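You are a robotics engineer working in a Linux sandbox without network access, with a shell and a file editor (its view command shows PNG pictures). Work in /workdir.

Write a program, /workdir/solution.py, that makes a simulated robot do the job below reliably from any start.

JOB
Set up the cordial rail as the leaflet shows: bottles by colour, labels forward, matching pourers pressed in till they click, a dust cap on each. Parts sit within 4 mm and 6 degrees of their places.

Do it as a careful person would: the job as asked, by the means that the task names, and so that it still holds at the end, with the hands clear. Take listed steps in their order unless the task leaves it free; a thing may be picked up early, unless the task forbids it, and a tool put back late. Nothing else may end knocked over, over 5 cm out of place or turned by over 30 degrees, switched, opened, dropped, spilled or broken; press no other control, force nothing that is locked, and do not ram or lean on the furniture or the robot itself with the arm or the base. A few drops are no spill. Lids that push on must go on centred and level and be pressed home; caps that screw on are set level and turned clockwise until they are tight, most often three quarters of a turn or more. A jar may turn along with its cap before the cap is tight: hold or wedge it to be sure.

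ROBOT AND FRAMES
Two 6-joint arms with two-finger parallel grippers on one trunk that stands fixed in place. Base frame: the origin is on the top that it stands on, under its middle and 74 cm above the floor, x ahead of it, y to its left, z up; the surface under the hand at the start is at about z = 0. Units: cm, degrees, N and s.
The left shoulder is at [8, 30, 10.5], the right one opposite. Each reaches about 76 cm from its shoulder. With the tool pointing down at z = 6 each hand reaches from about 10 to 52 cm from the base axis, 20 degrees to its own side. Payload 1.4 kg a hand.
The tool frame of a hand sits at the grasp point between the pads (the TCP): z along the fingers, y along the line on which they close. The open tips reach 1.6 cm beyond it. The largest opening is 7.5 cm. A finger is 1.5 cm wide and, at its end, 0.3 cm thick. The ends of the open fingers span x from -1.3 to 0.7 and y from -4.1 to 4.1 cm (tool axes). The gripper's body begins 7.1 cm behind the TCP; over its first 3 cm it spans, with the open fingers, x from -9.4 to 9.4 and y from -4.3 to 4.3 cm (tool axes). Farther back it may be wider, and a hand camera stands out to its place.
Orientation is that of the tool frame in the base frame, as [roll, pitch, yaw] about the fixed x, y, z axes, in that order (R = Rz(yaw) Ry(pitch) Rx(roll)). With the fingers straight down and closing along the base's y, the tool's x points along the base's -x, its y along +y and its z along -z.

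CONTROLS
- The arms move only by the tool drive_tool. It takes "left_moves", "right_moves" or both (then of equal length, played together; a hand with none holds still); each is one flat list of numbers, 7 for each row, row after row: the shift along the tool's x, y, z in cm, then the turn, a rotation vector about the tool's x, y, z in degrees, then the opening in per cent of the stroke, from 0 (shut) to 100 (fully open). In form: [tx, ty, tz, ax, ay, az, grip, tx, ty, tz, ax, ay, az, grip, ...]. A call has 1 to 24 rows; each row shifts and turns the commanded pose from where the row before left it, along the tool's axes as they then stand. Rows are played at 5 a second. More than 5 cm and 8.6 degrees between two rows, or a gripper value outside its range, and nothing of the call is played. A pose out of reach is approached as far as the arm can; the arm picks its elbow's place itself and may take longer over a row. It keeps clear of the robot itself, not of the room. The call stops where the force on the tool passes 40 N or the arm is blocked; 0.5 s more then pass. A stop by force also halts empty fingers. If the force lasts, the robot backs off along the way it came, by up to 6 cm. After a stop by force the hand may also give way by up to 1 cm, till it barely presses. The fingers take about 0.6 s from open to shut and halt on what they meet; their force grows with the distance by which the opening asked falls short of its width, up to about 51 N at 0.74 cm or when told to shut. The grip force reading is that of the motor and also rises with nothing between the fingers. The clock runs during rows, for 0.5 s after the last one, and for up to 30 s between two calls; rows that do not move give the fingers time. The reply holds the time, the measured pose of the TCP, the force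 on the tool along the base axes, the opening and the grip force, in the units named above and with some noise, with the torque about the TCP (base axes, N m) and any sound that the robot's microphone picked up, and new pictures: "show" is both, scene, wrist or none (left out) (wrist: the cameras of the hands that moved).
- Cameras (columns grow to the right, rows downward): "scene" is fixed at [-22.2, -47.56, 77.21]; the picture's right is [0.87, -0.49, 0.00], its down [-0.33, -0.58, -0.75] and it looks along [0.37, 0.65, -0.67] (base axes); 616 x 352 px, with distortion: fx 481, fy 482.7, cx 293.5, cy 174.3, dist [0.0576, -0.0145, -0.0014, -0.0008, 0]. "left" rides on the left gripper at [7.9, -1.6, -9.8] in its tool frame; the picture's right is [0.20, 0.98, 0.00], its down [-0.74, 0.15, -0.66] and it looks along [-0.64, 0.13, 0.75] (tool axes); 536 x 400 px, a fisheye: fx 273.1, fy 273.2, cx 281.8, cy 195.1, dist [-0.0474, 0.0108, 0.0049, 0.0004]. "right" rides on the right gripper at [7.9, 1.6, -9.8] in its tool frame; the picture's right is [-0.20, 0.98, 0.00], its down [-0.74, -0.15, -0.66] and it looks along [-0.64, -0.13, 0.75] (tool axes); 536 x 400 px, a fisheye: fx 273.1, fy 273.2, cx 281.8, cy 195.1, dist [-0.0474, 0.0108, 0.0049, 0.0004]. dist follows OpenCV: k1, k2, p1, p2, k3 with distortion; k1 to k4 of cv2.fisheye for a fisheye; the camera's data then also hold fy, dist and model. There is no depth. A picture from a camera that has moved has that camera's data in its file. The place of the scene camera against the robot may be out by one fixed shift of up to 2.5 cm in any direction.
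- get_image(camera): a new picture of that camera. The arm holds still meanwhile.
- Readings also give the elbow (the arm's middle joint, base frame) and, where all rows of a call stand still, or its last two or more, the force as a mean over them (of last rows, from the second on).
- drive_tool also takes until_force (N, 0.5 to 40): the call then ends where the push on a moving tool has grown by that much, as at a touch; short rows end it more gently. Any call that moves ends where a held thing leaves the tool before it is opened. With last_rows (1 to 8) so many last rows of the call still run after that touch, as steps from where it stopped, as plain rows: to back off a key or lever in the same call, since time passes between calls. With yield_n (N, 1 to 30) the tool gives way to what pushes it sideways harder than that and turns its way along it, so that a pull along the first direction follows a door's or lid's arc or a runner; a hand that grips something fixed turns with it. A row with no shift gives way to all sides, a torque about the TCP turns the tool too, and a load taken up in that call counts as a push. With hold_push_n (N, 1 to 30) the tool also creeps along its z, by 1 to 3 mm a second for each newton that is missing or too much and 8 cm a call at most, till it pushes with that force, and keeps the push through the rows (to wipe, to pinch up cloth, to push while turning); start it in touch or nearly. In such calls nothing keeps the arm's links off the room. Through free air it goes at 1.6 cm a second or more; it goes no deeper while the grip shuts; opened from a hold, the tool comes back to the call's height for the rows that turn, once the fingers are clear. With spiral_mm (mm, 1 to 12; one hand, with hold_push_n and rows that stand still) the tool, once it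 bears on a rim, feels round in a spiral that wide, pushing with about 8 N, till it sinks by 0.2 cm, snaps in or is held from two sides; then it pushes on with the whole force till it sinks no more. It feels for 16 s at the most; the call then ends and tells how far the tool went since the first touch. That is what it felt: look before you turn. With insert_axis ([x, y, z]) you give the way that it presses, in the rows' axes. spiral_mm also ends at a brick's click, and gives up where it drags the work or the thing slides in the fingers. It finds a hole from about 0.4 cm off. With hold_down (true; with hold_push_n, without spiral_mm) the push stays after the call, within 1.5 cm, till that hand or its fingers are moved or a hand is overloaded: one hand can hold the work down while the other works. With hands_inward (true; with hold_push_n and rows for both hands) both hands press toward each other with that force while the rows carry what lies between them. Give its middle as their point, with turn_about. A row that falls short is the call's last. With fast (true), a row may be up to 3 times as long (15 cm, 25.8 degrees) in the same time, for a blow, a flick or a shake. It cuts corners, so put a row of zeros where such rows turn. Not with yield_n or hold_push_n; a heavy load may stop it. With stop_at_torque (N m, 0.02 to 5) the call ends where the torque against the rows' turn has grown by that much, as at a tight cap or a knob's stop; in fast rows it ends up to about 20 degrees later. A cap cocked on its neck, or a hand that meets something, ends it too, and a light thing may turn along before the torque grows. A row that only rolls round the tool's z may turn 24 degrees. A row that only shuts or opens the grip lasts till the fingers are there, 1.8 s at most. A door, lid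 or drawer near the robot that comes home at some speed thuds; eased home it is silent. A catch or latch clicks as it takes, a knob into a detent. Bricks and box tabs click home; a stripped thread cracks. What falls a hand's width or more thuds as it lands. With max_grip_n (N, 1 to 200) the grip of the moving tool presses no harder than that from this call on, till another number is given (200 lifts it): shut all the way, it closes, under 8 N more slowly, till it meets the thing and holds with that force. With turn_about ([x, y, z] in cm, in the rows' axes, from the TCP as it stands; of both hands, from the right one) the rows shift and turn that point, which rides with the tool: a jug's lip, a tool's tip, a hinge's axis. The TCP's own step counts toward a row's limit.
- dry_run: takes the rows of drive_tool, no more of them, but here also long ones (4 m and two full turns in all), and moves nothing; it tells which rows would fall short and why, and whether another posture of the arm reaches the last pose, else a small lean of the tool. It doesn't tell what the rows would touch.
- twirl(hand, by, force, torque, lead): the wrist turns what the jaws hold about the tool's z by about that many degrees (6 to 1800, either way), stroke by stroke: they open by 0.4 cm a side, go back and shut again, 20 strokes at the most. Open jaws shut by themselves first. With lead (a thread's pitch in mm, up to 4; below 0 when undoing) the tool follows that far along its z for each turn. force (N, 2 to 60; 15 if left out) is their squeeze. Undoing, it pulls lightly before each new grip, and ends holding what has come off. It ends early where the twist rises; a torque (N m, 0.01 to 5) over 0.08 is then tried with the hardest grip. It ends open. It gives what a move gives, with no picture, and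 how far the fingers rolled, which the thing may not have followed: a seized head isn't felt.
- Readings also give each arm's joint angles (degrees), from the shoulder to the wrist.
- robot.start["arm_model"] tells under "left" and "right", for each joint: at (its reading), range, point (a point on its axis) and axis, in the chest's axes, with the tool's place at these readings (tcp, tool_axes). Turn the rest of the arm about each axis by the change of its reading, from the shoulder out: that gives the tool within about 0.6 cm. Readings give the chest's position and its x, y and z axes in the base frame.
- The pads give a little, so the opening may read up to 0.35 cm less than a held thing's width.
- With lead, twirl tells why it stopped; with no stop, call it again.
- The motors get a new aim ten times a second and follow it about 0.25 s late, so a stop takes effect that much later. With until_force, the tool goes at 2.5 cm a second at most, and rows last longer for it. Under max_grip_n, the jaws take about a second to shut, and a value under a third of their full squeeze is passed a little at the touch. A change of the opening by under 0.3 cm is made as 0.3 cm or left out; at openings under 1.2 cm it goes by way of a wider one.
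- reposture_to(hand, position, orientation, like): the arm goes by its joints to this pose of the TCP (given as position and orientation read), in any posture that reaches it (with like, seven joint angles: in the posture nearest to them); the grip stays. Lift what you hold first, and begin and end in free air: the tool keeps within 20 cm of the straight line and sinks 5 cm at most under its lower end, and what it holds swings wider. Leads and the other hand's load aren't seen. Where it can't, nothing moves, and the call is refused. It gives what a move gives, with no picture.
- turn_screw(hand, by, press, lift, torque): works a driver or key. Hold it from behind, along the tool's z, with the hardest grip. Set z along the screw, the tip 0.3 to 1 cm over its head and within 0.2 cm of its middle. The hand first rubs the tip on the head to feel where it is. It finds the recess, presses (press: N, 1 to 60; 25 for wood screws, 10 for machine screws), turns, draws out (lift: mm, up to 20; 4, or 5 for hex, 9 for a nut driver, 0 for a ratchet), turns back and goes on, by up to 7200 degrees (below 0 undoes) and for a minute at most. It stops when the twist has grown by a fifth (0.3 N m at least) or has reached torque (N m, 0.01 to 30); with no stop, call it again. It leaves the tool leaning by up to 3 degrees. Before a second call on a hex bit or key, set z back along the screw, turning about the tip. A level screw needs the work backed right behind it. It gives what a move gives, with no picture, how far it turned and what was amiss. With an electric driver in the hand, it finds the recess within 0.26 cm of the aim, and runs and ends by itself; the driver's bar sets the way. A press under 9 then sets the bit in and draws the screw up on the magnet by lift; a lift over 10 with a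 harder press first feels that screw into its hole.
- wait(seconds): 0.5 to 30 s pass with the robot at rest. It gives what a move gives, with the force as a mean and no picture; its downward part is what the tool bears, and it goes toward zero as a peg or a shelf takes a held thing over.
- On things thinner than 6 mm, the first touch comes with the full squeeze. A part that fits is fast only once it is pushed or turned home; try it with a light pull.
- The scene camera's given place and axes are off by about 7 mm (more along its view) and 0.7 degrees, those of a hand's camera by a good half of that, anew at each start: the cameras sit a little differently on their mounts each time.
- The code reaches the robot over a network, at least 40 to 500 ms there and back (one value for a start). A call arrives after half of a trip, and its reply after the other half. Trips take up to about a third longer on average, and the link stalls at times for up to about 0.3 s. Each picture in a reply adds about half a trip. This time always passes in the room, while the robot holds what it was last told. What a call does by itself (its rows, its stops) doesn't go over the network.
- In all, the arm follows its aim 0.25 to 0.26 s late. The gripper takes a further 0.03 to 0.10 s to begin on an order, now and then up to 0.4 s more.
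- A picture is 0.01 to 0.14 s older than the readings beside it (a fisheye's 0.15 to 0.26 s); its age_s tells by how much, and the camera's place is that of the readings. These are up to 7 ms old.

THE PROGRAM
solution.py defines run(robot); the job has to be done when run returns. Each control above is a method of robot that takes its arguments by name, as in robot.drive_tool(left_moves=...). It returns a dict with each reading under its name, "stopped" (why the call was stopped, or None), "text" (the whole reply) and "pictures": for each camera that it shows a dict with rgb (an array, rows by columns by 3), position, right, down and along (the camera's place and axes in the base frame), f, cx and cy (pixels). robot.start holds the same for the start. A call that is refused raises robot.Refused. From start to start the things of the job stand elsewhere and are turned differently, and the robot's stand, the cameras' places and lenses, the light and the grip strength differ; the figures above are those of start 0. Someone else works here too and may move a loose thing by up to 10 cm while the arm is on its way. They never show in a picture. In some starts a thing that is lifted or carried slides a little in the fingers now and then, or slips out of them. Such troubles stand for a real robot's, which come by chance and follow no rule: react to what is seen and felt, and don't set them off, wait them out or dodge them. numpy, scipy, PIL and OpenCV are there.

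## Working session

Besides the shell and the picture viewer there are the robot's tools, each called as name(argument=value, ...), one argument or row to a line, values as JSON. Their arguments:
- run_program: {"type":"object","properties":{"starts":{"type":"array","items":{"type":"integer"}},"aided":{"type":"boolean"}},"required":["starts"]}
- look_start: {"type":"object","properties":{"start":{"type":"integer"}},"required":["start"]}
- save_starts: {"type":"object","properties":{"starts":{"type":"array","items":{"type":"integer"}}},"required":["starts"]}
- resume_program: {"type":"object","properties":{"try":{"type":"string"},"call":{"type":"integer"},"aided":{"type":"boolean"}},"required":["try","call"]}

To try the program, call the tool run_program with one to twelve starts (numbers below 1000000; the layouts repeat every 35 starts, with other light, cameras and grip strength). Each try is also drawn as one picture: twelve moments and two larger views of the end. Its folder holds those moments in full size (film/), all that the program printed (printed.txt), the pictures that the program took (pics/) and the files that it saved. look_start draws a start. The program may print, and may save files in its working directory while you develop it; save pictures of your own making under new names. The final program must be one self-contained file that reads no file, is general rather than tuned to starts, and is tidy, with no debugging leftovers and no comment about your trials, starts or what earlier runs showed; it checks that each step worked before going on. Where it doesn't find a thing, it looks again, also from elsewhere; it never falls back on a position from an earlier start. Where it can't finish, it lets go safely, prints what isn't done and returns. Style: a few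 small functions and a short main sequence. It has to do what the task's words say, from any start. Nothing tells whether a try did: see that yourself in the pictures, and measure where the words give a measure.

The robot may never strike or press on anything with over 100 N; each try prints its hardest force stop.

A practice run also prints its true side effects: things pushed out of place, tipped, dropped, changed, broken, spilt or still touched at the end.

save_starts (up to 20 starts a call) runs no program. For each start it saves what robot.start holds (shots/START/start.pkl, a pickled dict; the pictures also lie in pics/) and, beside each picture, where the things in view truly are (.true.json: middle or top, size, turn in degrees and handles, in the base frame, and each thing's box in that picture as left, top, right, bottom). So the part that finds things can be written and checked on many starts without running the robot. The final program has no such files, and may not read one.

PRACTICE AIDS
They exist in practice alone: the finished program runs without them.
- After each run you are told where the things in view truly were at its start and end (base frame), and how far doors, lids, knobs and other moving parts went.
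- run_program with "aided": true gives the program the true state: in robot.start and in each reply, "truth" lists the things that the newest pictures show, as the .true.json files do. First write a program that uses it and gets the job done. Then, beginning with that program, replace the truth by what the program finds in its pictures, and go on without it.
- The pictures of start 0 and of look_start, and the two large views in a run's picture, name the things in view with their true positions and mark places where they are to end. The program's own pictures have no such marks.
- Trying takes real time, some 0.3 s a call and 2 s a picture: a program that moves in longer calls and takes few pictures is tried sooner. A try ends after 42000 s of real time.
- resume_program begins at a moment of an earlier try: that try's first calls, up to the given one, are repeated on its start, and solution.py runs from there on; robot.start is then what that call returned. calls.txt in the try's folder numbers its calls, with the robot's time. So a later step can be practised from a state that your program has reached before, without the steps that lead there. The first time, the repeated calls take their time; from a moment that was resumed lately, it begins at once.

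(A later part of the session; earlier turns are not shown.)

```bash
cd /workdir && cat p/a_geom.py p/b_arm.py
```

```text
"""Sets up the cordial rail: bottles by colour, labels forward, pourers pressed in, a dust cap on each.

Units are cm, degrees and N. Poses are 4 x 4 matrices; most functions also take stacks of them.
"""
from dataclasses import dataclass, field, replace
from functools import lru_cache, partial
from itertools import combinations, permutations, product

import cv2
import numpy as np
from numpy.linalg import inv, norm
from scipy import sparse
from scipy.optimize import least_squares
from scipy.sparse.csgraph import dijkstra
from scipy.spatial.distance import cdist
from scipy.spatial.transform import Rotation

X, Y, Z = 0, 1, 2
UP = np.array([0.0, 0.0, 1.0])


class Setback(Exception):
    """A step did not work out; it may be tried again."""


# ---------------------------------------------------------------- geometry

def shift(x=0.0, y=0.0, z=0.0):
    offset = np.stack(np.broadcast_arrays(x, y, z), -1)
    pose = np.tile(np.eye(4), offset.shape[:-1] + (1, 1))
    pose[..., :3, 3] = offset
    return pose


def turn(axis, angle):
    pose = np.tile(np.eye(4), np.shape(angle) + (1, 1))
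    j, k = (axis + 1) % 3, (axis + 2) % 3
    pose[..., j, j] = pose[..., k, k] = np.cos(np.radians(angle))
    pose[..., k, j] = np.sin(np.radians(angle))
    pose[..., j, k] = -pose[..., k, j]
    return pose


def nudge(step):
    """The pose that a shift and a rotation vector lead to."""
    pose = shift(*np.moveaxis(step[..., :3], -1, 0))
    pose[..., :3, :3] = Rotation.from_rotvec(step[..., 3:], degrees=True).as_matrix()
    return pose


def twist(pose):
    """Shift and rotation vector of a pose: the inverse of nudge."""
    return np.concatenate([pose[..., :3, 3], Rotation.from_matrix(pose[..., :3, :3]).as_rotvec(degrees=True)], -1)


def apply(pose, points):
    return np.atleast_2d(points) @ np.swapaxes(pose[..., :3, :3], -1, -2) + pose[..., None, :3, 3]


def unit(vectors):
    return vectors / (norm(vectors, axis=-1, keepdims=True) + 1e-12)


def angle_of(y, x):
    return np.degrees(np.arctan2(y, x))


def wrap(angle):
    return (angle + 180) % 360 - 180


def level(pose):
    return shift(*pose[:3, 3]) @ turn(Z, angle_of(pose[Y, X], pose[X, X]))


def grid(*axes):
    """All combinations of the given values, one flat array for each axis."""
    return [values.ravel() for values in np.meshgrid(*axes, indexing="ij")]


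@dataclass
class Solid:
    """A box about its pose whose sides are grown by a radius: with no width and depth, a cylinder."""
    pose: np.ndarray
    half: tuple
    radius: float = 0.0

    def distance(self, points):
        out = np.abs((points - self.pose[:3, 3]) @ self.pose[:3, :3]) - self.half
        side = np.hypot(np.maximum(out[..., 0], 0), np.maximum(out[..., 1], 0)) - self.radius
        return np.where((side > 0) & (out[..., 2] > 0), np.hypot(side, out[..., 2]), np.maximum(side, out[..., 2]))

    def hides(self, points, eye):
        """Whether it stands between points and an eye."""
        start, way = (points - self.pose[:3, 3]) @ self.pose[:3, :3], (eye - points) @ self.pose[:3, :3] + 1e-9
        half = (self.half + np.array([1, 1, 0]) * self.radius) * np.sign(way)
        enter, leave = ((-half - start) / way).max(-1).clip(0.01), ((half - start) / way).min(-1).clip(None, 1)
        nearest = np.clip(-(start * way)[..., :2].sum(-1) / (way * way)[..., :2].sum(-1), enter, leave)
        return (enter < leave) & (norm((start + nearest[..., None] * way)[..., :2], axis=-1) < self.radius + norm(self.half[:2]))


def pointing(origin, direction):
    x, y, z = np.moveaxis(direction, -1, 0)
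    return shift(*np.moveaxis(origin, -1, 0)) @ turn(Z, angle_of(y, x)) @ turn(Y, angle_of(np.hypot(x, y), z))


def rod(start, end, radius):
    span = np.subtract(end, start)
    return Solid(pointing(start + span / 2, span), (0, 0, norm(span) / 2), radius)


# ---------------------------------------------------------------- kinematics

BASES = {"left": np.array([6.0, 30.0, 10.5]), "right": np.array([6.0, -30.0, 10.5])}
SHOULDER, UPPER, FORE, WRIST, HAND, CRANK, BEND = 2.0, 26.4, 25.22, 7.4, 16.6, 4.4, 13.76
LOWEST = np.array([-146.0, -86.0, 22.0, -88.0, -80.0, -117.0])
HIGHEST = np.array([170.0, 116.0, 172.0, 88.0, 80.0, 117.0])
JOINT_AXES = (Z, Y, Y, Y, X, Z)
LINK_WEIGHTS = ((1, (0, 0, UPPER / 2), 12.8), (2, (0, 0, FORE / 2), 8.8), (3, (0, 0, WRIST), 4.9), (5, (0.3, 0, 7), 8.8))


def links(base, joints):
    """The frames of the six joints and, last, that of the tool."""
    q = np.moveaxis(joints, -1, 0)
    steps = (shift(*base), shift(SHOULDER), shift(z=UPPER), shift(z=FORE), shift(z=WRIST), np.eye(4))
    frames = [np.eye(4)]
    for step, axis, angle in zip(steps, JOINT_AXES, (q[0], q[1], q[2] - BEND, q[3] + BEND, q[4], q[5])):
        frames.append(frames[-1] @ step @ turn(axis, angle))
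    return frames[1:] + [frames[-1] @ shift(CRANK, 0, HAND)]


def joints_for(base, tool):
    """Joint angles that put the tool at a pose; NaN where it is too far."""
    x, y, z = np.moveaxis(apply(tool, (-CRANK, 0, -HAND))[..., 0, :] - base, -1, 0)
    swing = (angle_of(y, x) + 168) % 360 - 168
    hand = turn(Z, -swing) @ tool
    dip = (np.arctan2(hand[..., 0, 2], hand[..., 2, 2]) + 1) % (2 * np.pi) - 1
    out, up = np.hypot(x, y) - SHOULDER - WRIST * np.sin(dip), z - WRIST * np.cos(dip)
    cosine = (out ** 2 + up ** 2 - UPPER ** 2 - FORE ** 2) / (2 * UPPER * FORE)
    elbow = np.arccos(np.where(np.abs(cosine) < 1, cosine, np.nan))
    lean = np.arctan2(out, up) - np.arctan2(FORE * np.sin(elbow), UPPER + FORE * cosine)
    return np.stack([swing, np.degrees(lean), np.degrees(elbow) + BEND, np.degrees(dip - lean - elbow) - BEND,
                     -np.degrees(np.arcsin(np.clip(hand[..., 1, 2], -1, 1))),
                     angle_of(hand[..., 1, 0], hand[..., 1, 1])], -1)


def torques(frames, point, force):
    """Joint torques (N m) from a force at a point."""
    return np.stack([(np.cross(point - frame[..., :3, 3], force) * frame[..., :3, axis]).sum(-1)
                     for frame, axis in zip(frames, JOINT_AXES)], -1) / 100


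def sag(joints, load=0.0):
    """How far the links hang beyond their motors, through play and flex, with a weight in the hand."""
    frames = links(np.zeros(3), joints)
    torque = sum(torques(frames, apply(frames[link], middle)[..., 0, :], -weight * UP) * (np.arange(6) <= link)
                 for link, middle, weight in LINK_WEIGHTS + ((6, (0, 0, 0), load),))
    play = np.tanh(torque / (1, 0.5, 0.5, 0.1, 0.1, 0.1)) * (0, 0.21, 0.2, 0.27, 0.19, 0.19)
    return play + torque * (0, 0.04, 0.04, 0.17, 0.17, 0.17)


def body_balls(name, gap):
    """Balls (x, y, z, radius) that fill the upper arm, the forearm and the hand, by their frame's index."""
    fingers = [(x, side * (gap / 2 + radius), z, radius) for side in (-1, 1)
               for z, back, front, radius, count in ((1.45, -0.7, 0.45, 0.15, 2), (0.7, -1.25, 0.55, 0.2, 3),
                                                     (-0.2, -1.9, 0.6, 0.28, 3), (-1.4, -2.9, 0.7, 0.45, 3),
                                                     (-2.8, -4.1, 0.75, 0.8, 3), (-4.5, -5.9, 0.8, 1.25, 3),
                                                     (-6.3, -8.7, 0.9, 1.4, 4))
               for x in np.linspace(back + radius, front - radius, count)]
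    plate = [(x, y, -8.7, 1.9) for x in (-7.9, -4.2, -0.5) for y in (-2.9, 0, 2.9)]
    side = np.sign(MOUNTS[name][Y, 3])
    camera = [(8.7, 1.75 * side, -10.7, 2.1), (5, side, -11.2, 1.7), (1.5, 0, -11.2, 1.8)]
    return {1: np.array([(0, 0, z, 4.2) for z in np.linspace(15, UPPER, 4)]),
            2: np.array([(-5 * (1 - z / FORE), 0, z, 4.0) for z in np.linspace(2, FORE, 6)]),
            6: np.array(fingers + plate + camera + [(-CRANK, 0, z, 3.6) for z in (-12, -15.5, -19)])}


# ---------------------------------------------------------------- cameras

MOUNTS = {"left": shift(7.87, -1.45, -9.75) @ turn(Z, 78.35) @ turn(X, -41.07),
          "right": shift(7.99, 1.62, -9.74) @ turn(Z, 101.75) @ turn(X, -41.07)}


def project(lens, points):
    """Pixels of points that are given in the frame of a hand's fisheye camera."""
    off_axis = np.hypot(points[..., 0], points[..., 1]) + 1e-9
    angle = np.arctan2(off_axis, points[..., 2])
    scale = angle * np.polyval([*lens["dist"][::-1], 1], angle ** 2) / off_axis
    return points[..., :2] * scale[..., None] * (lens["f"], lens["fy"]) + (lens["cx"], lens["cy"])


def sight_lines(lens, pixels):
    """Unit vectors through pixels, in the camera's frame."""
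    flat = (np.asarray(pixels, float) - (lens["cx"], lens["cy"])) / (lens["f"], lens["fy"])
    bent = angle = norm(flat, axis=-1, keepdims=True) + 1e-9
    for _ in range(6):
        angle = bent / np.polyval([*lens["dist"][::-1], 1], angle ** 2)
    return np.concatenate([flat / bent * np.sin(angle), np.cos(angle)], -1)


# ---------------------------------------------------------------- driving an arm

FRICTION = np.array([0.45, 0.85, 1.05, 1.0, 0.75, 0.7])
STIFFNESS = np.radians([80, 80, 80, 10, 10, 10])
LEVERS = np.array([0.7, 0.7, 0.6, 0.42, 0.3, 0.15])
STROKE = 7.5
RANDOM = np.random.default_rng(0)


def refined(path, step):
    """A path of postures with more of them in between, about so many cm apart."""
    return np.vstack([np.linspace(a, b, int(norm((b - a) * LEVERS) / step) + 2) for a, b in zip(path, path[1:])])


def paced(path, pace):
    """One posture for each row along a path, easing in and out."""
    path = refined(path, 1.0)
    tools = links(np.zeros(3), path)[-1]
    covered = np.r_[0, np.cumsum(norm(twist(inv(tools[:-1]) @ tools[1:]) * (1, 1, 1, 0.5, 0.5, 0.5), axis=1) + 1e-6)]
    rows = np.arange(1, covered[-1] / pace + 5)
    marks = np.cumsum(np.minimum(rows, rows[::-1]).clip(0, 4))
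    return np.transpose([np.interp(marks / marks[-1] * covered[-1], covered, angles) for angles in path.T])


def spring(motors, load):
    """How far the soft motors have to be aimed beyond their place to bear a load, or to press with a negative one."""
    frames = links(np.zeros(3), motors)
    return torques(frames, frames[-1][..., :3, 3], load * UP) / STIFFNESS


class Arm:
    """One arm. Its motors are what the robot reads; its joints are where the links really stand."""

    def __init__(self, robot, name, bench):
        self.robot, self.name, self.bench, self.lens = robot, name, bench, robot.start["pictures"][name]
        self.heading, self.friction, self.opening, self.load = np.zeros(6), FRICTION, STROKE, 0.0
        self.held = self.in_hand = self.tip_pixels = self.table_colour = None
        self.set_errors(np.zeros(15))
        self.read(robot.start)
        self.first_bent, self.first_position = self.bent, robot.start[name + "_position"]
        self.aim, self.command = self.motors, self.reading

    def set_errors(self, errors):
        """Takes on six joint offsets, the shift and turn of the camera on its mount, and the shift of the base."""
        self.errors, self.offsets = errors, errors[:6]
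        self.mount, self.base = MOUNTS[self.name] @ nudge(errors[6:12]), BASES[self.name] + errors[12:]

    def read(self, reply):
        roll, pitch, yaw = reply[self.name + "_orientation"]
        self.reading = shift(*reply[self.name + "_position"]) @ turn(Z, yaw) @ turn(Y, pitch) @ turn(X, roll)
        self.motors, self.gap = joints_for(BASES[self.name], self.reading), reply[self.name + "_finger_gap"]
        if self.held:
            self.held.pose = self.tool @ self.in_hand

    @property
    def bent(self):
        return self.motors + sag(self.motors, self.load) - self.heading * (0.16, 0, 0, 0, 0, 0)

    @property
    def joints(self):
        return self.bent + self.offsets

    @property
    def tool(self):
        return links(self.base, self.joints)[-1]

    def leeway(self, joints):
        """How far postures are from the nearest end of a joint's range."""
        return np.nan_to_num(np.minimum(joints - self.offsets - LOWEST, HIGHEST - joints + self.offsets).min(-1), nan=-99)

    def solve(self, tools):
        joints = joints_for(self.base, tools)
        if np.min(self.leeway(joints)) < -2:
            raise Setback("a pose is out of reach")
        return joints

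    def play(self, aims, **options):
        """Sends motor angles as steps of the tool; tells whether a click was heard."""
        rows, clicked = [], False
        for tool in links(BASES[self.name], np.array(aims))[-1]:
            whole = twist(inv(self.command) @ tool)
            for left in range(int(max(norm(whole[:3]) / 4.8, norm(whole[3:]) / 8.4)) + 1, 0, -1):
                step = np.round(twist(inv(self.command) @ tool) / left, 2)
                self.command = self.command @ nudge(step)
                rows += [*step.tolist(), round(100 * self.opening / STROKE, 1)]
        for first in range(0, len(rows), 7 * 24):
            reply = self.robot.drive_tool(**{self.name + "_moves": rows[first:first + 7 * 24]}, **options)
            self.read(reply)
            clicked |= "click" in reply["text"]
            if reply["stopped"]:
                self.aim, self.command = self.motors, self.reading
                raise Setback(f"the {self.name} arm was stopped: {reply['stopped']}")
        self.aim = aims[-1]
        return clicked

    def follow(self, path, pace=3.5):
        """Moves through postures, leading each motor by its friction, which it learns on the way."""
        goals = paced(np.vstack([self.joints, path]), pace) - self.offsets
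        reached, run, aims = self.motors, np.zeros(6), []
        for goal in goals - sag(goals, self.load):
            moving = np.abs(goal - reached) > np.where(np.sign(goal - reached) == self.heading, 0, 0.2)
            heading = np.where(moving, np.sign(goal - reached), self.heading)
            run = run * (heading == self.heading) + moving * np.abs(goal - reached)
            reached, self.heading = np.where(moving, goal, reached), heading
            aims.append(reached + heading * self.friction + spring(reached, self.load))
        self.play(aims + aims[-1:])
        felt = np.clip(self.lead * self.heading, 0.4 * FRICTION, 1.6 * FRICTION)
        self.friction = np.where(run > 1.5, 0.65 * self.friction + 0.35 * felt, self.friction)

    @property
    def lead(self):
        return self.aim - self.motors - spring(self.motors, self.load)

    def line_to(self, tool, step):
        whole = twist(inv(self.tool) @ tool)
        count = int(norm(whole * (1, 1, 1, 0.1, 0.1, 0.1)) / step) + 1
        return self.tool @ nudge(np.outer(np.arange(1, count + 1) / count, whole))

    def slide(self, tool):
        self.follow(self.solve(self.line_to(tool, 0.5)), pace=1.0)

    def correct(self, tool, cushion=1.8):
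        """One step toward a pose nearby; no motor leads by more than so many times its friction."""
        step = self.solve(tool) - self.joints
        moving = np.abs(step) * LEVERS > np.where(np.sign(step) == self.heading, 0.01, 0.06)
        lead = np.clip(self.lead * np.sign(step), 0.75 * self.friction, cushion * self.friction) * np.sign(step)
        self.heading = np.where(moving, np.sign(step), self.heading)
        self.play(self.aim + np.outer((0.6, 1, 1), moving * (step + lead - self.lead)))

    def settle(self, tool, tolerance=0.1, tries=8):
        for _ in range(tries):
            miss = np.r_[(self.tool - tool)[:3, 3] * (1, 1, 0.5), 0.08 * twist(inv(tool) @ self.tool)[3:]]
            if norm(miss) > tolerance:
                self.correct(tool)

    def bear(self, load):
        """Eases over to bearing another load; tells whether a click was heard."""
        change, self.load = load - self.load, load
        return self.play(np.linspace(self.aim, self.aim + spring(self.motors, change), int(abs(change) / 1.5) + 3)[1:])

    def grip(self, opening, force=200):
        self.opening = min(opening, STROKE)
        self.play([self.aim] * 4, max_grip_n=force)

    def take_command(self):
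        """Makes the commanded pose a known one, as rows only move it by steps."""
        self.aim, self.command = self.motors, self.reading
        angles = Rotation.from_matrix(self.command[:3, :3]).as_euler("xyz", degrees=True)
        self.read(self.robot.reposture_to(hand=self.name, position=self.command[:3, 3].tolist(), orientation=angles.tolist()))
```

```bash
cd /workdir && cat p/c_view.py p/d_see.py
```

```text
# ---------------------------------------------------------------- pictures and self-calibration

FINGERTIPS = np.array([(0.48, -3.96, 1.6), (0.48, 3.96, 1.6)])
FINGER = np.array([(0.4, 0, 1.6), (0.4, 0.25, 1.6), (-0.55, 0, 1.6), (-2.9, 0, -1.5), (-9, 0.3, -6.6),
                   (0.9, 0.3, -7), (0.8, 2.5, -4.7), (0.9, 2.6, -7)])
SPREADS = np.array([0.35, 0.35, 0.35, 3, 2, 2] + [0.4] * 3 + [0.3] * 3 + [3] * 3)
PLAY = np.array([0.18, 0.15, 0.08, 0.12, 0.18, 0.2])


def sample(image, pixels):
    """Values of an image at pixels; zero outside it."""
    flat = np.nan_to_num(pixels, nan=-9).reshape(-1, 2).astype(np.float32)
    rows = np.pad(flat, ((0, 256 - len(flat) % 256), (0, 0))).reshape(-1, 256, 2)
    values = cv2.remap(image, rows, None, cv2.INTER_LINEAR).reshape(-1, *image.shape[2:])
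    return values[:len(flat)].reshape(pixels.shape[:-1] + image.shape[2:]).astype(np.float32)


def open_pixels(arm, gap):
    """Marks the pixels of a hand's camera that neither the hand nor the rim of the lens covers."""
    mask = np.zeros(arm.lens["rgb"].shape[:2], np.uint8)
    cv2.circle(mask, (round(arm.lens["cx"]), round(arm.lens["cy"])), round(1.03 * arm.lens["f"]), 1, -1)
    parts = [(FINGER + (0, gap / 2, 0)) * (1, side, 1) for side in (-1, 1)]
    for corners in parts + [np.array(list(product((-9.4, 0.5), (-5, 5), (-6.3, -14))))]:
        points = np.vstack([np.linspace(a, b, 5) for a, b in combinations(corners, 2)])
        cv2.fillConvexPoly(mask, cv2.convexHull(project(arm.lens, apply(inv(arm.mount), points)).round().astype(np.int32)), 0)
    return cv2.erode(mask, np.ones((7, 7), np.uint8))


class View:
    """A picture of a hand's camera and the posture that it was taken in."""

    def __init__(self, arm, rgb):
        self.arm, self.rgb, self.bent, self.gap = arm, rgb, arm.bent, arm.gap
        self.features = None
        self.place(np.zeros(6))

    def place(self, play):
        self.play = play
        self.tool = links(self.arm.base, self.bent + self.arm.offsets + play)[-1]
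        self.pose = self.tool @ self.arm.mount
        self.eye = self.pose[:3, 3]
        self.open = open_pixels(self.arm, self.gap)

    def pixels(self, points):
        return project(self.arm.lens, (points - self.eye) @ self.pose[:3, :3])

    def sees(self, points, solids=(), pixels=None):
        seen = sample(self.open, self.pixels(points) if pixels is None else pixels) > 0
        for solid in solids:
            seen &= ~solid.hides(points, self.eye)
        return seen


def find_fingertips(views):
    """The pixels of the two open fingertips: the ends of what stays dark in all pictures of one hand."""
    warmth = np.sort([view.rgb @ np.float32([1.2, 0, -0.5]) for view in views], 0)[-5:].mean(0)
    fine = cv2.resize(warmth[110:260, 150:410].clip(0, 255).astype(np.uint8), None, fx=4, fy=4, interpolation=cv2.INTER_CUBIC)
    tips = []
    for left in (0, 520):
        half = fine[:, left:left + 520]
        _, dark = cv2.threshold(half, 0, 1, cv2.THRESH_BINARY_INV | cv2.THRESH_OTSU)
        _, labels, stats, _ = cv2.connectedComponentsWithStats(dark)
        rows, columns = np.nonzero(labels == 1 + stats[1:, cv2.CC_STAT_AREA].argmax())
        end = rows < rows.min() + 6
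        tips.append((150 + (left + columns[end].mean() - 1.5) / 4, 110 + (rows[end].mean() - 5) / 4))
    return np.array(tips)


def features(view):
    if view.features is None:
        sift = cv2.SIFT_create(contrastThreshold=0.02, enable_precise_upscale=True)
        spots, marks = sift.detectAndCompute(cv2.cvtColor(view.rgb, cv2.COLOR_RGB2GRAY), cv2.erode(view.open, np.ones((9, 9))))
        marks = np.zeros((0, 128), np.float32) if marks is None else unit(np.sqrt(marks))
        view.features = sight_lines(view.arm.lens, np.reshape([spot.pt for spot in spots], (-1, 2))), marks
    return view.features


def matches(views):
    """Rows of two pictures' numbers and the sight lines on which they see the same spot."""
    rows = []
    for i, j in combinations(range(len(views)), 2):
        (lines_i, marks_i), (lines_j, marks_j) = features(views[i]), features(views[j])
        if min(len(marks_i), len(marks_j)) < 10:
            continue
        unlike = 1 - marks_i @ marks_j.T
        partner, nearest = unlike.argmin(1), np.partition(unlike, 1, 1)
        sure = (nearest[:, 0] < 0.5 * nearest[:, 1]) & (unlike.argmin(0)[partner] == np.arange(len(partner)))
        pairs = np.c_[lines_i, lines_j[partner]][sure & (norm(lines_i - lines_j[partner], axis=1) > 0.01)]
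        if len(pairs) >= 10:
            rows.append(np.c_[np.tile((i, j), (len(pairs), 1)), pairs][::len(pairs) // 60 + 1])
    return np.vstack(rows)


def slopes(function, values):
    """The value of a function and its derivatives by the last axis of its argument."""
    value = function(values)
    return value, np.stack([(function(values + step) - value) / 1e-4 for step in np.eye(values.shape[-1]) * 1e-4], -1)


def camera_poses(views, errors):
    """Where the cameras stood, given joint offsets, mount errors and a base shift for each picture."""
    bases = np.array([BASES[view.arm.name] for view in views]) + errors[:, 12:]
    tools = links(bases.T, np.array([view.bent for view in views]) + errors[:, :6])[-1]
    return tools @ np.array([MOUNTS[view.arm.name] for view in views]) @ nudge(errors[:, 6:12])


def sight_misses(views, pairs, errors):
    """By how many pixels matching sight lines miss each other; errors are given for each picture as first and as second."""
    first, second = (camera_poses(views, part)[pairs[:, k].astype(int)] for k, part in enumerate(np.hsplit(errors, 2)))
    a, b = np.einsum("nij,nj->ni", first[:, :3, :3], pairs[:, 2:5]), np.einsum("nij,nj->ni", second[:, :3, :3], pairs[:, 5:])
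    apart = first[:, :3, 3] - second[:, :3, 3]
    across_a, across_b = np.cross(apart, a), np.cross(apart, b)
    return views[0].arm.lens["f"] * (across_a * b).sum(1) / np.sqrt((across_a ** 2 + across_b ** 2).sum(1) + 1e-3)


def doubts(arm, errors):
    """How badly errors suit their usual sizes, the fingertips' pixels and the first readings, which are right."""
    tips = project(arm.lens, apply(inv(MOUNTS[arm.name] @ nudge(errors[6:12])), FINGERTIPS)) - arm.tip_pixels
    first = links(BASES[arm.name] + errors[12:], arm.first_bent + errors[:6])[-1][:3, 3] - arm.first_position
    return np.r_[errors / SPREADS, tips.ravel() / 0.8, first / 0.25]


def calibrate(arms, views, pairs=None):
    """Fits the errors of the arms, and the play of their joints in each picture, so that matching sight lines meet."""
    pairs, owners = matches(views) if pairs is None else pairs, np.array([arms.index(view.arm) for view in views])
    count = len(arms) * len(SPREADS)
    spread = sparse.hstack([sparse.kron(np.eye(len(arms))[owners], np.eye(len(SPREADS))),
                            sparse.kron(np.eye(len(views)), np.eye(len(SPREADS), 6))]).tocsr()
    columns = (pairs[:, :2, None].astype(int) * len(SPREADS) + np.arange(len(SPREADS))).ravel()
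    rows = np.repeat(np.arange(len(pairs)), 2 * len(SPREADS))
    values, play = np.r_[np.ravel([arm.errors for arm in arms]), np.zeros(6 * len(views))], np.tile(PLAY, len(views))
    for tolerance in (30, 15, 8, 5, 3, 2, 1.5, 1, 1, 1):
        miss, slope = slopes(lambda errors: sight_misses(views, pairs, errors), np.tile((spread @ values).reshape(len(views), -1), 2))
        slope = sparse.csr_matrix((slope.ravel(), (rows, columns)), (len(pairs), spread.shape[0])) @ spread
        doubt, steep = zip(*(slopes(partial(doubts, arm), arm.errors) for arm in arms), (values[count:] / play, np.diag(1 / play)))
        steep, weighed = sparse.block_diag(steep), slope.T.multiply((tolerance / (tolerance ** 2 + miss ** 2)) ** 2)
        values -= np.linalg.solve((weighed @ slope + steep.T @ steep).toarray(), weighed @ miss + steep.T @ np.concatenate(doubt))
        for arm, errors in zip(arms, np.split(values[:count], len(arms))):
            arm.set_errors(errors.copy())
    for view, play in zip(views, values[count:].reshape(-1, 6)):
        view.place(play)
    return miss


# ---------------------------------------------------------------- shapes, colours and outlines

COLOURS = ("red", "yellow", "green", "purple")
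HUES = (6, -84, -154, 68)
PAINT, DARK, WOOD, METAL, LIGHT, CORDIAL = 0, 4, 5, 6, 7, 8
CONTRASTS = np.array([255] * 7 + [60] + [22] * 4)

# Along a thing's z, from its lower end: cylinders (start, end, radius) that fill it, and profiles (z, radius) of one tint.
BULK = {"bottle": ((0, 10.8, 2.6), (10.8, 12.6, 2.1), (12.6, 16.5, 1.4)),
        "pourer": ((0, 2, 0.88), (2, 3, 1.45), (3, 7.6, 0.5)),
        "cap": ((0, 5.2, 0.9),)}
LOOKS = {"bottle": ((PAINT, ((13.95, 1.36), (15.45, 1.36))), (CORDIAL, ((0.8, 0), (0.8, 2.22), (10.3, 2.22), (10.8, 2.05), (10.8, 0)))),
         "pourer": ((PAINT, ((2, 0), (2, 1.45), (3, 1.45), (3, 0))), (DARK, ((0, 0), (0, 0.72), (0.4, 0.83), (2.3, 0.83)))),
         "cap": ((DARK, ((0, 0), (0, 0.9), (4.9, 0.9), (5.2, 0.6), (5.2, 0))),)}
LABEL_RADIUS, LABEL_HALF, LABEL_HEIGHTS = 2.63, 68.5, np.linspace(4, 7.8, 12)
BOXES = {"rail": [(shift(z=1.75), (3.2, 15.95, 1.75)), (shift(z=0.25), (3.2, 18.2, 0.25)), (shift(48), (10, 150, 150))],
         "holder": [(shift(5.25, 0, 1.5), (5.75, 6, 1.5)), (shift(z=0.4), (11, 6, 0.4))],
         "leaflet": [(turn(Y, 31) @ shift(2, 0, 15.5), (2.3, 22, 16)), (shift(15, 0, 8), (6, 22, 8))]}
POCKETS, POCKET_HALF, POCKET_FLOOR, RAIL_HEIGHT = (12.75, 4.25, -4.25, -12.75), 2.9, 0.5, 3.5
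TAGS = shift(-3.25, np.array(POCKETS), 1.9) @ turn(Y, -90)
HOLES, BLOCK_HEIGHT, PLATE_HEIGHT = tuple(product((2.5, 8.0), (-3, 3))), 3.0, 0.8


@dataclass(eq=False)
class Thing:
    kind: str
    pose: np.ndarray
    colour: int = DARK
    since: int = 0
    lost: bool = False
    tags: tuple = ()

    @property
    def name(self):
        return self.kind if self.colour == DARK else f"{COLOURS[self.colour]} {self.kind}"

    @property
    def middle(self):
        return apply(self.pose, (0, 0, BULK[self.kind][-1][1] / 2 if self.kind in BULK else 3))[0]

    @property
    def upright(self):
        return self.pose[Z, Z] > 0.9

    def balls(self):
        return np.array([(0, 0, z, radius) for low, high, radius in BULK[self.kind]
                         for z in np.linspace(max(low, 0.7 * radius), max(high - 0.7 * radius, low), int((high - low) / radius) + 1)])

    def solids(self):
        if self.kind in BOXES:
            return [Solid(self.pose @ pose, half) for pose, half in BOXES[self.kind]]
        return [Solid(self.pose @ shift(z=(low + high) / 2), (0, 0, (high - low) / 2), radius)
                for low, high, radius in BULK[self.kind]]


def ramp(values, zero, one):
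    return np.clip((values - zero) / (one - zero), 0, 1)


def ring(radius, z=0.0, angles=np.arange(7.5, 360, 15)):
    return np.stack(np.broadcast_arrays(radius * np.cos(np.radians(angles)), radius * np.sin(np.radians(angles)), z), -1)


def table_colour(views):
    """The colour of the bare table in front of the robot, as one camera sees it."""
    points = np.stack(grid(np.arange(5.0, 35), np.arange(-25.0, 25), [0.0]), -1)
    seen = np.vstack([sample(view.rgb, view.pixels(points))[sample(view.open, view.pixels(points)) > 0] for view in views]) + 8
    unclipped = seen[seen.max(1) <= max(255, np.percentile(seen.max(1), 50))]
    return np.float32(np.median(unclipped / unclipped[:, 1:2], 0) * np.median(seen[:, 1]))


@lru_cache(maxsize=48)
def tints(view):
    """For each pixel, from 0 to 255: how much it is like each paint, dark, wood, metal, light and each cordial."""
    light = np.log((cv2.GaussianBlur(np.float32(view.rgb), (0, 0), 0.6) + 8) / view.arm.table_colour)
    warm, blue = light[..., 0] - light[..., 1], light[..., 2] - light[..., 1]
    strength, hue, brightest = np.hypot(warm, blue), angle_of(blue, warm), light.max(-1)
    dark, pale = ramp(brightest, -0.6, -0.95), ramp(strength, 0.42, 0.3)
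    maps = [ramp(strength, 0.22, 0.42) * ramp(np.abs(wrap(hue - own)), 26, 16) for own in HUES]
    maps += [dark * pale, ramp(-blue, 0.02, 0.08) * pale * (1 - dark), ramp(blue, 0.05, 0.11) * pale * (1 - dark), view.rgb[..., 2] / 255]
    maps += [ramp(strength * np.cos(np.radians(hue - own)) - 0.25 * brightest, -0.5, 1.6) for own in HUES]
    return np.dstack([np.uint8(255 * one) for one in maps])


def evidence(views, points, solids=()):
    """The tints at points in space, from 0 to 1, as a mean over the pictures; near and steep views count most."""
    total, weights = 0.0, 1e-7
    for view in views:
        pixels, sight = view.pixels(points), view.eye - points
        weight = view.sees(points, solids, pixels) * (np.abs(unit(sight)[..., Z]) + 0.3) ** 2 / (sight ** 2).sum(-1)
        total, weights = total + sample(tints(view), pixels) * np.float32(weight[..., None]), weights + weight
    return total / weights[..., None] / 255


def lathe_outline(profile, eye):
    """Points round what an eye sees of a turned surface, and directions that keep it on the left."""
    facing, angles, profile = angle_of(eye[Y], eye[X]), np.arange(-172.5, 180, 15), np.array(profile, float)
    rises, flares = np.diff(profile, axis=0).T
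    grazing = (profile[:-1, 1] + flares * (eye[Z] - profile[:-1, 0]) / (rises + 1e-9)) / norm(eye[:2])
    halves = np.r_[0, np.degrees(np.arccos(grazing.clip(-1, 1))), 0]
    points, ways = [], []
    for (z, radius), below, above in zip(profile, halves, halves[1:]):
        rim = angles[((np.abs(angles) < below) != (np.abs(angles) < above)) & (radius > 0)] + facing
        points.append(ring(radius, z, rim))
        ways.append(ring(np.sign(above - below), 0, rim + 90))
    for (low, high, half), side in product(zip(profile, profile[1:], halves[1:]), (-1, 1)):
        start, end = (ring(radius, z, facing + side * half) for z, radius in (low, high))
        count = min(14, round(norm(end - start) / 0.3)) * (0 < half < 180)
        points.append(np.linspace(start, end, 2 * count + 1)[1::2])
        ways.append(np.tile(side * unit(end - start), (count, 1)))
    return np.vstack(points), np.vstack(ways)


def frame_outline(pose, half_x, half_y):
    """Points round a rectangle, and directions that keep it on the left."""
    sides = turn(Z, np.arange(0, 360, 90))
    points = np.vstack(apply(sides, [(1, y, 0) for y in np.linspace(-0.7, 0.7, 5)])) * (half_x, half_y, 0)
    return apply(pose, points), np.repeat((pose @ sides)[:, :3, Y], 5, 0)


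def rail_outline(rail):
    parts = [(*frame_outline(pose, 0.8, 2), colour) for pose, colour in zip(TAGS, rail.tags)]
    for y, (half, side) in product(POCKETS, ((POCKET_HALF, -1), (POCKET_HALF + 0.3, 1))):
        points, ways = frame_outline(shift(0, y, RAIL_HEIGHT), half, half)
        parts.append((points, side * ways, LIGHT))
    return parts


def outline(thing, eye):
    """Points on the edges of a thing in its own frame, the edges' directions and the tint on their left."""
    eye = apply(inv(thing.pose), eye)[0]
    parts = [(*lathe_outline(profile, eye), tint if tint == DARK else tint + thing.colour) for tint, profile in LOOKS.get(thing.kind, ())]
    if thing.kind == "rail":
        parts = rail_outline(thing)
    elif thing.kind == "holder":
        parts = [(ring(0.97, BLOCK_HEIGHT) + (x, y, 0), np.cross(ring(1), UP), LIGHT) for x, y in HOLES]
    elif thing.kind == "bottle":
        parts += [(ring(LABEL_RADIUS, LABEL_HEIGHTS, side * LABEL_HALF), np.tile(side * UP, (len(LABEL_HEIGHTS), 1)), LIGHT)
                  for side in (-1, 1) if abs(wrap(angle_of(eye[Y], eye[X]) - side * LABEL_HALF)) < 50]
    points, ways, tint = zip(*parts)
    points, ways, tint = np.vstack(points), np.vstack(ways), np.repeat(tint, [len(part) for part in points])
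    under_collar = (thing.kind == "pourer") & rod(2.15 * UP, 2.85 * UP, 1.35).hides(points, eye)
    under_label = (tint >= CORDIAL) & (np.abs(angle_of(points[:, Y], points[:, X])) < LABEL_HALF + 38) & (np.abs(points[:, Z] - 5.7) < 3.8)
    shown = ~under_collar & ~under_label
    return points[shown], ways[shown], tint[shown]


def find_label(bottle, views, solids):
    """Turns a bottle about its axis so that its x is the middle of the side where a coloured stripe tops pale paper."""
    angles, votes = np.arange(0, 360, 3), 0
    points = apply(bottle.pose, ring(LABEL_RADIUS, np.r_[8.5, 8.9, 9.3, LABEL_HEIGHTS][:, None], angles))
    for view in views:
        sight = view.eye - points[0]
        square = ramp((unit(sight @ bottle.pose[:3, :2]) * ring(1, 0, angles)[:, :2]).sum(-1), 0.4, 0.7)
        coloured = sample(tints(view), view.pixels(points))[..., CORDIAL + bottle.colour]
        striped = ramp(coloured[:3].max(0) - np.median(coloured[3:], 0), 25, 50) - 0.5
        votes = votes + striped * square * view.sees(points[[0, 10]], solids).all(0) / (sight ** 2).sum(-1)
    off = np.abs(wrap(angles[:, None] - angles))
    scores = (ramp(off, LABEL_HALF + 4, LABEL_HALF - 4) - off / 3000) @ votes
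    bottle.pose = bottle.pose @ turn(Z, angles[(scores - off[0] * np.abs(votes).max() / 50).argmax()])


def edges(thing, view, solids, reach):
    """Seeks a thing's edges within a reach in cm: its points, their normals, the pixels found and how many were in sight."""
    points, ways, tint = outline(thing, view.eye)
    places = apply(thing.pose, points)
    pixels = view.pixels(places)
    along = unit(view.pixels(apply(thing.pose, points + 0.01 * ways)) - pixels)
    normals = along @ [[0, 1], [-1, 0]]
    span = np.ceil(np.clip(reach * view.arm.lens["f"] / norm(places.mean(0) - view.eye), 2, 25))
    steps = np.arange(-span - 2, span + 2.1, 0.5)
    lines = pixels[:, None] + steps[:, None] * normals[:, None] + np.multiply.outer((-1, 0, 1), along[:, None])
    visible = view.sees(places, solids, pixels) & (sample(view.open, pixels + 2 * normals) > 0)
    own = sample(tints(view), lines).mean(0)[np.arange(len(points)), :, tint] / CONTRASTS[tint, None]
    rgb, steps, drop = sample(view.rgb, lines).mean(0), steps[4:-4], (own[:, :-8] - own[:, 8:]).clip(0, 1)
    change = norm(rgb[:, 3:-5] - rgb[:, 5:-3], axis=-1)
    score = (change == cv2.dilate(change, np.ones((1, 3)))) * drop * change / (change + 8)
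    best = (score * (1 - 0.5 * np.abs(steps) / span)).argmax(1)
    peak = change ** 4 * (np.abs(np.arange(len(steps)) - best[:, None]) <= 2) + 1e-9
    offset = peak @ steps / peak.sum(1)
    found = visible & (score[np.arange(len(best)), best] > 0.22) & (np.abs(steps[best]) < span)
    return points[found], normals[found], (pixels + offset[:, None] * normals)[found], visible.sum()


def fit(thing, views, spread, solids=(), frame=None, reaches=(0.8, 0.4, 0.2, 0.12)):
    """Moves a thing onto its edges in the pictures, the last of which counts as exact; tells what share each shows.

    The spread is how far it may well shift and turn along the axes of a frame, by default the world's at its middle.
    """
    start = thing.pose
    frame = shift(*thing.middle) if frame is None else frame
    values = np.zeros(6 + 2 * len(views))
    slack = np.array([0.5 + 35 / norm(view.eye - frame[:3, 3]) for view in views[:-1]] + [0.2])[:, None]

    def residuals(values):
        thing.pose = frame @ nudge(values[:6] * spread) @ inv(frame) @ start
        miss = np.concatenate([((view.pixels(apply(thing.pose, points)) + slip - pixels) * normals).sum(1)
                               for view, slip, (points, normals, pixels, _) in zip(views, values[6:].reshape(-1, 2) * slack, found)])
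        miss /= 0.4 + 4 * reach
        return np.r_[1.5 * miss / (1 + miss ** 2) ** 0.35, values]

    for reach in reaches:
        found = [edges(thing, view, solids, reach) for view in views]
        values = least_squares(residuals, values, max_nfev=8, ftol=1e-3).x
        residuals(values)
    return np.array([len(points) / (visible + 4) for points, _, _, visible in found])
```

```bash
cd /workdir && cat p/e_find.py p/f_move.py
```

```text
# ---------------------------------------------------------------- finding things

CELL, TABLE_HALF = 0.4, (42, 59)
FLAT, LYING = np.array([1.5, 1.5, 0.15, 0.01, 0.01, 5]), np.array([1.5, 1.5, 0.2, 4, 4, 15])


class Plan:
    """What the pictures show on level planes over a part of the table."""

    def __init__(self, views, middle=(32.0, 0.0), reach=(60, 88)):
        self.views, self.layers = views, {}
        self.cells = np.stack(np.meshgrid(*(np.arange(m - r, m + r, CELL) for m, r in zip(middle, reach)), [0.0], indexing="ij"), -1)[:, :, 0]

    def layer(self, z):
        if z not in self.layers:
            self.layers[z] = evidence(self.views, self.cells + z * UP).astype(np.float32)
        return self.layers[z]

    def match(self, pattern, yaw):
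        """How well a pattern suits each cell; it lists weights, tints and sets of points at one height."""
        score = 0
        for weight, tint, points in pattern:
            cells = np.round(apply(turn(Z, yaw), points)[:, :2] / CELL).astype(int)
            size = np.abs(cells).max()
            kernel = np.zeros((2 * size + 1,) * 2, np.float32)
            np.add.at(kernel, tuple(cells.T + size), weight / len(cells))
            score = score + cv2.filter2D(self.layer(points[0][Z])[..., tint], -1, kernel)
        return score

    def places(self, pattern, count, yaws=(0,)):
        """The poses on the table that suit a pattern best."""
        scores = np.array([self.match(pattern, yaw) for yaw in yaws])
        best = scores.max(0)
        peaks = np.argwhere((best == cv2.dilate(best, np.ones((7, 7)))) & (best > 0.08))
        peaks = sorted(map(tuple, peaks), key=lambda cell: -best[cell])[:count]
        return [shift(*self.cells[cell]) @ turn(Z, yaws[scores[(slice(None), *cell)].argmax()]) for cell in peaks]


def patch(xs, ys, z):
    return np.stack(grid(xs, ys, [z]), -1)


def nearest_views(views, point, solids=(), count=5):
    """The pictures that show a point from nearest, the nearest last."""
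    showing = [view for view in views if view.sees(point, solids)]
    return sorted(showing, key=lambda view: -norm(view.eye - point))[-count:]


def best_fitting(kind, poses, views, spread):
    rated = []
    for thing in (Thing(kind, pose) for pose in poses):
        if near := nearest_views(views, thing.pose[:3, 3], count=7):
            rated.append((fit(thing, near, spread, frame=thing.pose).mean(), thing))
    if not rated:
        raise Setback(f"the {kind} was not found")
    return max(rated, key=lambda pair: pair[0])[1]


def find_rail(plan):
    """The rail, with its x pointing away from the robot."""
    along = np.arange(-15.5, 16, 0.5)
    pattern = [(1, METAL, patch(np.arange(-2.5, 3, 0.5), along, 3.5)), (-0.7, METAL, patch((-5, -4.2, 4.2, 5), along, 3.5)),
               (-0.3, METAL, patch(np.arange(-3, 3.1, 0.5), (-20, -19, 19, 20), 3.5))]
    pose = plan.places(pattern, 1, np.arange(-90, 90, 2))[0]
    rail = best_fitting("rail", pose @ shift(y=np.arange(-3, 3.1, 1)), plan.views, FLAT)
    shown = evidence(plan.views, apply(rail.pose @ TAGS, patch((-0.5, 0, 0.5), (-1, 0, 1), 0))).mean(1)
    rail.tags = max(permutations(range(len(COLOURS))), key=lambda order: shown[range(len(TAGS)), order].sum())
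    return rail


def find_holder(plan):
    """The holder, with its x pointing from the plate to the block."""
    holes, around = (np.vstack([ring(radius, 3.0) + (x, y, 0) for x, y in HOLES]) for radius in (0.5, 2.2))
    pattern = [(-1.5, LIGHT, holes), (1.5, LIGHT, around), (0.3, WOOD, around),
               (0.3, WOOD, patch(np.arange(-10.0, -2), np.arange(-5.0, 6), 0.9)), (-0.6, WOOD, patch(np.arange(-11.0, 12), (-8, 8), 0.9))]
    return best_fitting("holder", plan.places(pattern, 1, np.arange(0, 360, 4)), plan.views, FLAT)


def spots(views, pairs):
    """The points in space where matching sight lines meet."""
    first, second = (np.array([view.pose for view in views])[pairs[:, k].astype(int)] for k in (0, 1))
    a, b = np.einsum("nij,nj->ni", first[:, :3, :3], pairs[:, 2:5]), np.einsum("nij,nj->ni", second[:, :3, :3], pairs[:, 5:])
    apart, normal = second[:, :3, 3] - first[:, :3, 3], np.cross(a, b)
    depth = (np.cross(apart, b) * normal).sum(1) / ((normal ** 2).sum(1) + 1e-9)
    sure = (depth > 5) & (norm(normal, axis=1) > 0.15) & (np.abs((apart * unit(normal)).sum(1)) < 0.2)
    return (first[:, :3, 3] + depth[:, None] * a)[sure]


def find_leaflet(rail, points):
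    """The middle of the leaflet's front edge: its print lies on a plane that leans back, somewhere behind the rail."""
    points = points[(points[:, Z] > 1) & (points[:, Z] < 27) & (norm(apply(inv(rail.pose), points)[:, :2] - (22, 0), axis=1) < 40)]
    back, yaw = grid(np.arange(6, 30, 0.4), np.arange(-24, 25))
    poses = rail.pose @ shift(back) @ turn(Z, yaw)
    local = apply(inv(poses), points[::len(points) // 600 + 1])
    on_face = np.abs(local[..., X] - 0.6 * local[..., Z]) < 0.7
    best = on_face.sum(1).argmax()
    return Thing("leaflet", poses[best] @ shift(y=np.percentile(local[best, on_face[best], Y], (1, 99)).mean()))


def robot_solids():
    mast = [rod((0, 0, 0), (0, 0, 5), 4.8), rod((0, 0, 0), (0, 0, 13), 3.8), rod((0.5, 0, 11), (-15.8, 0, 56), 3)]
    return mast + [solid for x, y, _ in BASES.values()
                   for solid in (Solid(shift(x, y, 0.3), (3.8, 10.2, 0.6)), rod((x, y, 0), (x, y, 14), 4.5))]


def likeness(thing, views, solids):
    """How well the pictures show a thing's tints just inside its outline and not just outside: 1 at best."""
    scores = []
    for view in views:
        points, ways, tint = outline(thing, view.eye)
        places = apply(thing.pose, points)
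        outward = unit(np.cross(ways @ thing.pose[:3, :3].T, view.eye - places))
        inside, outside = (sample(tints(view), view.pixels(places + step * outward))[np.arange(len(tint)), tint % CORDIAL] / 255 for step in (-0.35, 0.4))
        scores.append((inside * (1 - outside))[view.sees(places, solids) & (tint != LIGHT)])
    scores = np.concatenate(scores)
    return scores.sum() / (len(scores) + 15)


def guesses(plan, kind, colour):
    """Poses in which a thing of this kind may be resting."""
    def blob(z, inner, outer, weight=1.0):
        return [(weight, colour, ring(inner, z)), (-weight, colour, ring(outer, z))]

    def rod_at(z, xs, half, tint):
        return [(1, tint, patch(xs, (-half / 2, 0, half / 2), z)), (-1, tint, patch(xs, (-half - 0.8, half + 0.8), z))]

    if kind == "bottle":
        return plan.places(blob(3.5, 1, 4) + blob(9.5, 1, 4) + blob(14.4, 0.6, 3), 4)
    if kind == "pourer":
        lying = blob(1.5, 0.4, 2.4, 2) + rod_at(1.5, (-2, -1.6, -1.2), 0.8, DARK)
        return ([pose @ shift(z=1.0) for pose in plan.places(blob(3.5, 0.9, 2.4), 2)]
                + [pose @ turn(Z, yaw) @ shift(-2.5, 0, 1.45) @ turn(Y, 90)
                   for pose in plan.places(lying, 3, np.arange(0, 360, 10)) for yaw in (-25, 0, 25)])
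    lying = rod_at(0.9, np.arange(-2.0, 2.1, 0.4), 0.9, DARK) + [(-0.4, DARK, patch((-3.6, 3.6), (0,), 0.9))]
    return (plan.places(blob(1.5, 0.3, 1.8) + blob(3.0, 0.3, 1.8) + blob(4.7, 0.3, 1.8), 12)
            + [pose @ shift(-2.6, 0, 0.9) @ turn(Y, 90) for pose in plan.places(lying, 8, np.arange(0, 180, 10))])


def rested(thing, fixtures):
    """The thing, raised onto the holder if it is over it."""
    x, y, _ = apply(inv(fixtures["holder"].pose), thing.middle)[0]
    if abs(x) < 11 and abs(y) < 6 and not (thing.kind == "pourer" and thing.upright):
        thing.pose = shift(z=BLOCK_HEIGHT if x > -0.5 else PLATE_HEIGHT) @ thing.pose
    return thing


def on_table(rail, point, margin=0.0):
    return (np.abs(apply(inv(rail.pose), point)[0, :2]) + margin < TABLE_HALF).all()


def overlaps(thing, solids):
    axis = apply(thing.pose, np.outer(np.linspace(0.3, 0.8, 4) * BULK[thing.kind][-1][1], UP))
    return any(solid.distance(axis).min() < (0.4 if thing.kind == "cap" else 0) for solid in solids)


def find_things(plan, kind, colour, count, fixtures, solids):
    """Up to so many things of a kind and colour that stand clear of the known solids, the surest first."""
    rated = []
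    for pose in guesses(plan, kind, colour):
        thing = rested(Thing(kind, pose, colour), fixtures)
        views = nearest_views(plan.views, thing.middle, solids, 6)
        if views and on_table(fixtures["rail"], thing.middle):
            if kind == "bottle":
                find_label(thing, views, solids)
            fit(thing, views, FLAT if thing.upright else LYING, solids)
            rated.append((likeness(thing, views, solids), thing))
    found = []
    for score, thing in sorted(rated, key=lambda pair: -pair[0]):
        if score > 0.2 and not overlaps(thing, solids + [solid for other in found for solid in other.solids()]):
            found.append(thing)
    return found[:count]


# ---------------------------------------------------------------- keeping clear

PARKED = np.array([60.0, -30, 80, 60, 0, 0])


class Bench:
    """The arms and all that is known about the table."""

    def __init__(self, robot):
        self.arms = [Arm(robot, name, self) for name in BASES]
        self.views, self.fixtures, self.things = [], {}, []

    def solids(self, *ignored):
        return robot_solids() + [solid for thing in (*self.fixtures.values(), *self.things)
                                 if thing not in ignored for solid in thing.solids()]


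def obstacles(arm, *ignored):
    other, = (one for one in arm.bench.arms if one is not arm)
    points = [frame[:3, 3] for frame in links(other.base, other.joints)]
    limbs = [rod(points[1], points[2], 5), rod(points[2], points[3], 7), rod(points[3], points[6], 9)]
    return limbs + arm.bench.solids(arm.held, *ignored)


def clearance(arm, joints, solids, gap, thing=None, in_hand=None):
    """For each posture, the least room between the arm, with a thing in its hand, and the solids or the table."""
    frames, balls = links(arm.base, joints), body_balls(arm.name, gap)
    parts = [(frames[index], own) for index, own in balls.items()] + ([(frames[6] @ in_hand, thing.balls())] if thing else [])
    room = np.full(len(joints), 10.0)
    for frame, own in parts if len(joints) else ():
        middle = own[:, :3].mean(0)
        middles, span = apply(frame, middle)[:, 0], (norm(own[:, :3] - middle, axis=1) + own[:, 3]).max()
        centres = apply(frame, own[:, :3])
        room = np.minimum(room, (centres[..., Z] - own[:, 3]).min(1))
        for solid in solids:
            near = solid.distance(middles) - span < room
            if near.any():
                room[near] = np.minimum(room[near], (solid.distance(centres[near]) - own[:, 3]).min(1))
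    return room


def waypoints(arm, ends, count):
    """Random postures about the way between two, with the hand tilted much as it is on that way."""
    noise = RANDOM.normal(size=(count, 6)) * RANDOM.uniform(3, 35, (count, 1)) * (0.8, 1, 1, 0.5, 0.3, 0.4)
    noise[:, 3] -= noise[:, 1] + noise[:, 2]
    nodes = ends[0] + RANDOM.uniform(-0.4, 1.4, (count, 1)).clip(0, 1) * (ends[1] - ends[0]) + noise
    return nodes.clip(LOWEST + arm.offsets + 4, HIGHEST + arm.offsets - 4)


def route(arm, goal):
    """Postures that lead to a goal with as much room as can be had, and keep a held bottle about upright."""
    ends, solids = np.array([arm.joints, goal]), obstacles(arm)

    def room(joints):
        free = clearance(arm, joints, solids, arm.gap, arm.held, arm.in_hand)
        if arm.held and arm.held.kind == "bottle":
            upright = (links(arm.base, np.vstack([ends, joints]))[-1] @ arm.in_hand)[:, Z, Z]
            free[upright[2:] < upright[:2].min() - 0.08] = -9
        return free

    def margin(joints):
        free, near_ends = room(joints), (end_room - 0.25 + 0.2 * cdist(joints * LEVERS, ends * LEVERS)).min(1)
        return np.where(free < near_ends, free, np.inf)

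    end_room, nodes = room(ends), waypoints(arm, ends, 600)
    node_margins = margin(nodes)
    for least in (5, 3.5, 2.2, 1.2):
        path = shortest_path(np.vstack([ends, nodes[node_margins > least][:90]]),
                             lambda a, b: margin(refined((a, b), 1.0)).min() > least)
        if path is not None:
            return path
    raise Setback(f"the {arm.name} arm finds no free way")


def shortest_path(nodes, is_free):
    """The way from the first node to the second; only the edges that it would take are checked."""
    lengths, checked = cdist(nodes * LEVERS, nodes * LEVERS) + 4, set()
    for _ in range(300):
        before = dijkstra(lengths, indices=1, return_predecessors=True)[1]
        if before[0] < 0:
            break
        path = [0]
        while path[-1] != 1:
            path.append(before[path[-1]])
        for edge in sorted(set(zip(path, path[1:])) - checked, key=min):
            if not is_free(*nodes[list(edge)]):
                lengths[edge] = lengths[edge[::-1]] = 0
                break
            checked.add(edge)
        else:
            return nodes[path[1:]]
    return None


def mirrored(arm, joints):
    side = np.sign(arm.base[Y])
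    return np.multiply(joints, (side, 1, 1, 1, side, side))


def park(arm):
    if np.abs(arm.joints - mirrored(arm, PARKED)).max() > 10:
        arm.follow(route(arm, mirrored(arm, PARKED)))
        arm.take_command()


def travel(arm, joints):
    for other in arm.bench.arms:
        if other is not arm:
            park(other)
    arm.follow(route(arm, joints), pace=2.5 if arm.held else 3.5)


def look(arm):
    view = View(arm, arm.robot.get_image(camera=arm.name)["pictures"][arm.name]["rgb"])
    arm.bench.views.append(view)
    return view


def viewpoint(arm, point, solids, shunned):
    """The cost of the best posture for a look at a point, and that posture; the eye keeps off the shunned places."""
    def drawn(low, high):
        return RANDOM.uniform(low, high, 3000)

    distance, slant = drawn(17, 40), drawn(25, 70)
    cameras = (shift(*point) @ turn(Z, drawn(0, 360)) @ turn(Y, 180 - slant) @ shift(z=-distance)
               @ turn(Z, drawn(-30, 210)) @ turn(X, drawn(-25, -10)) @ turn(Y, drawn(-15, 15)))
    joints, eyes = joints_for(arm.base, cameras @ inv(arm.mount)), cameras[:, :3, 3]
    cost = distance + 0.08 * norm((joints - arm.joints) * LEVERS, axis=1) + sum(25 - norm(eyes - eye, axis=1).clip(0, 25) for eye in shunned)
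    usable = (arm.leeway(joints) > 4) & ~np.any([solid.hides(eyes, point) for solid in solids], 0)
    best = np.argsort(np.where(usable, cost, np.inf))[:min(usable.sum(), 300)]
    best = best[clearance(arm, joints[best], obstacles(arm), STROKE, arm.held, arm.in_hand) > 4]
    return (cost[best[0]], joints[best[0]]) if len(best) else (np.inf, None)


def look_at(arms, point, ignored=(), shunned=()):
    options = [(*viewpoint(arm, point, arm.bench.solids(*ignored), shunned), arm) for arm in arms]
    _, joints, arm = min(options, key=lambda option: option[0])
    if joints is None:
        raise Setback("a place cannot be looked at")
    travel(arm, joints)
    return look(arm)
```

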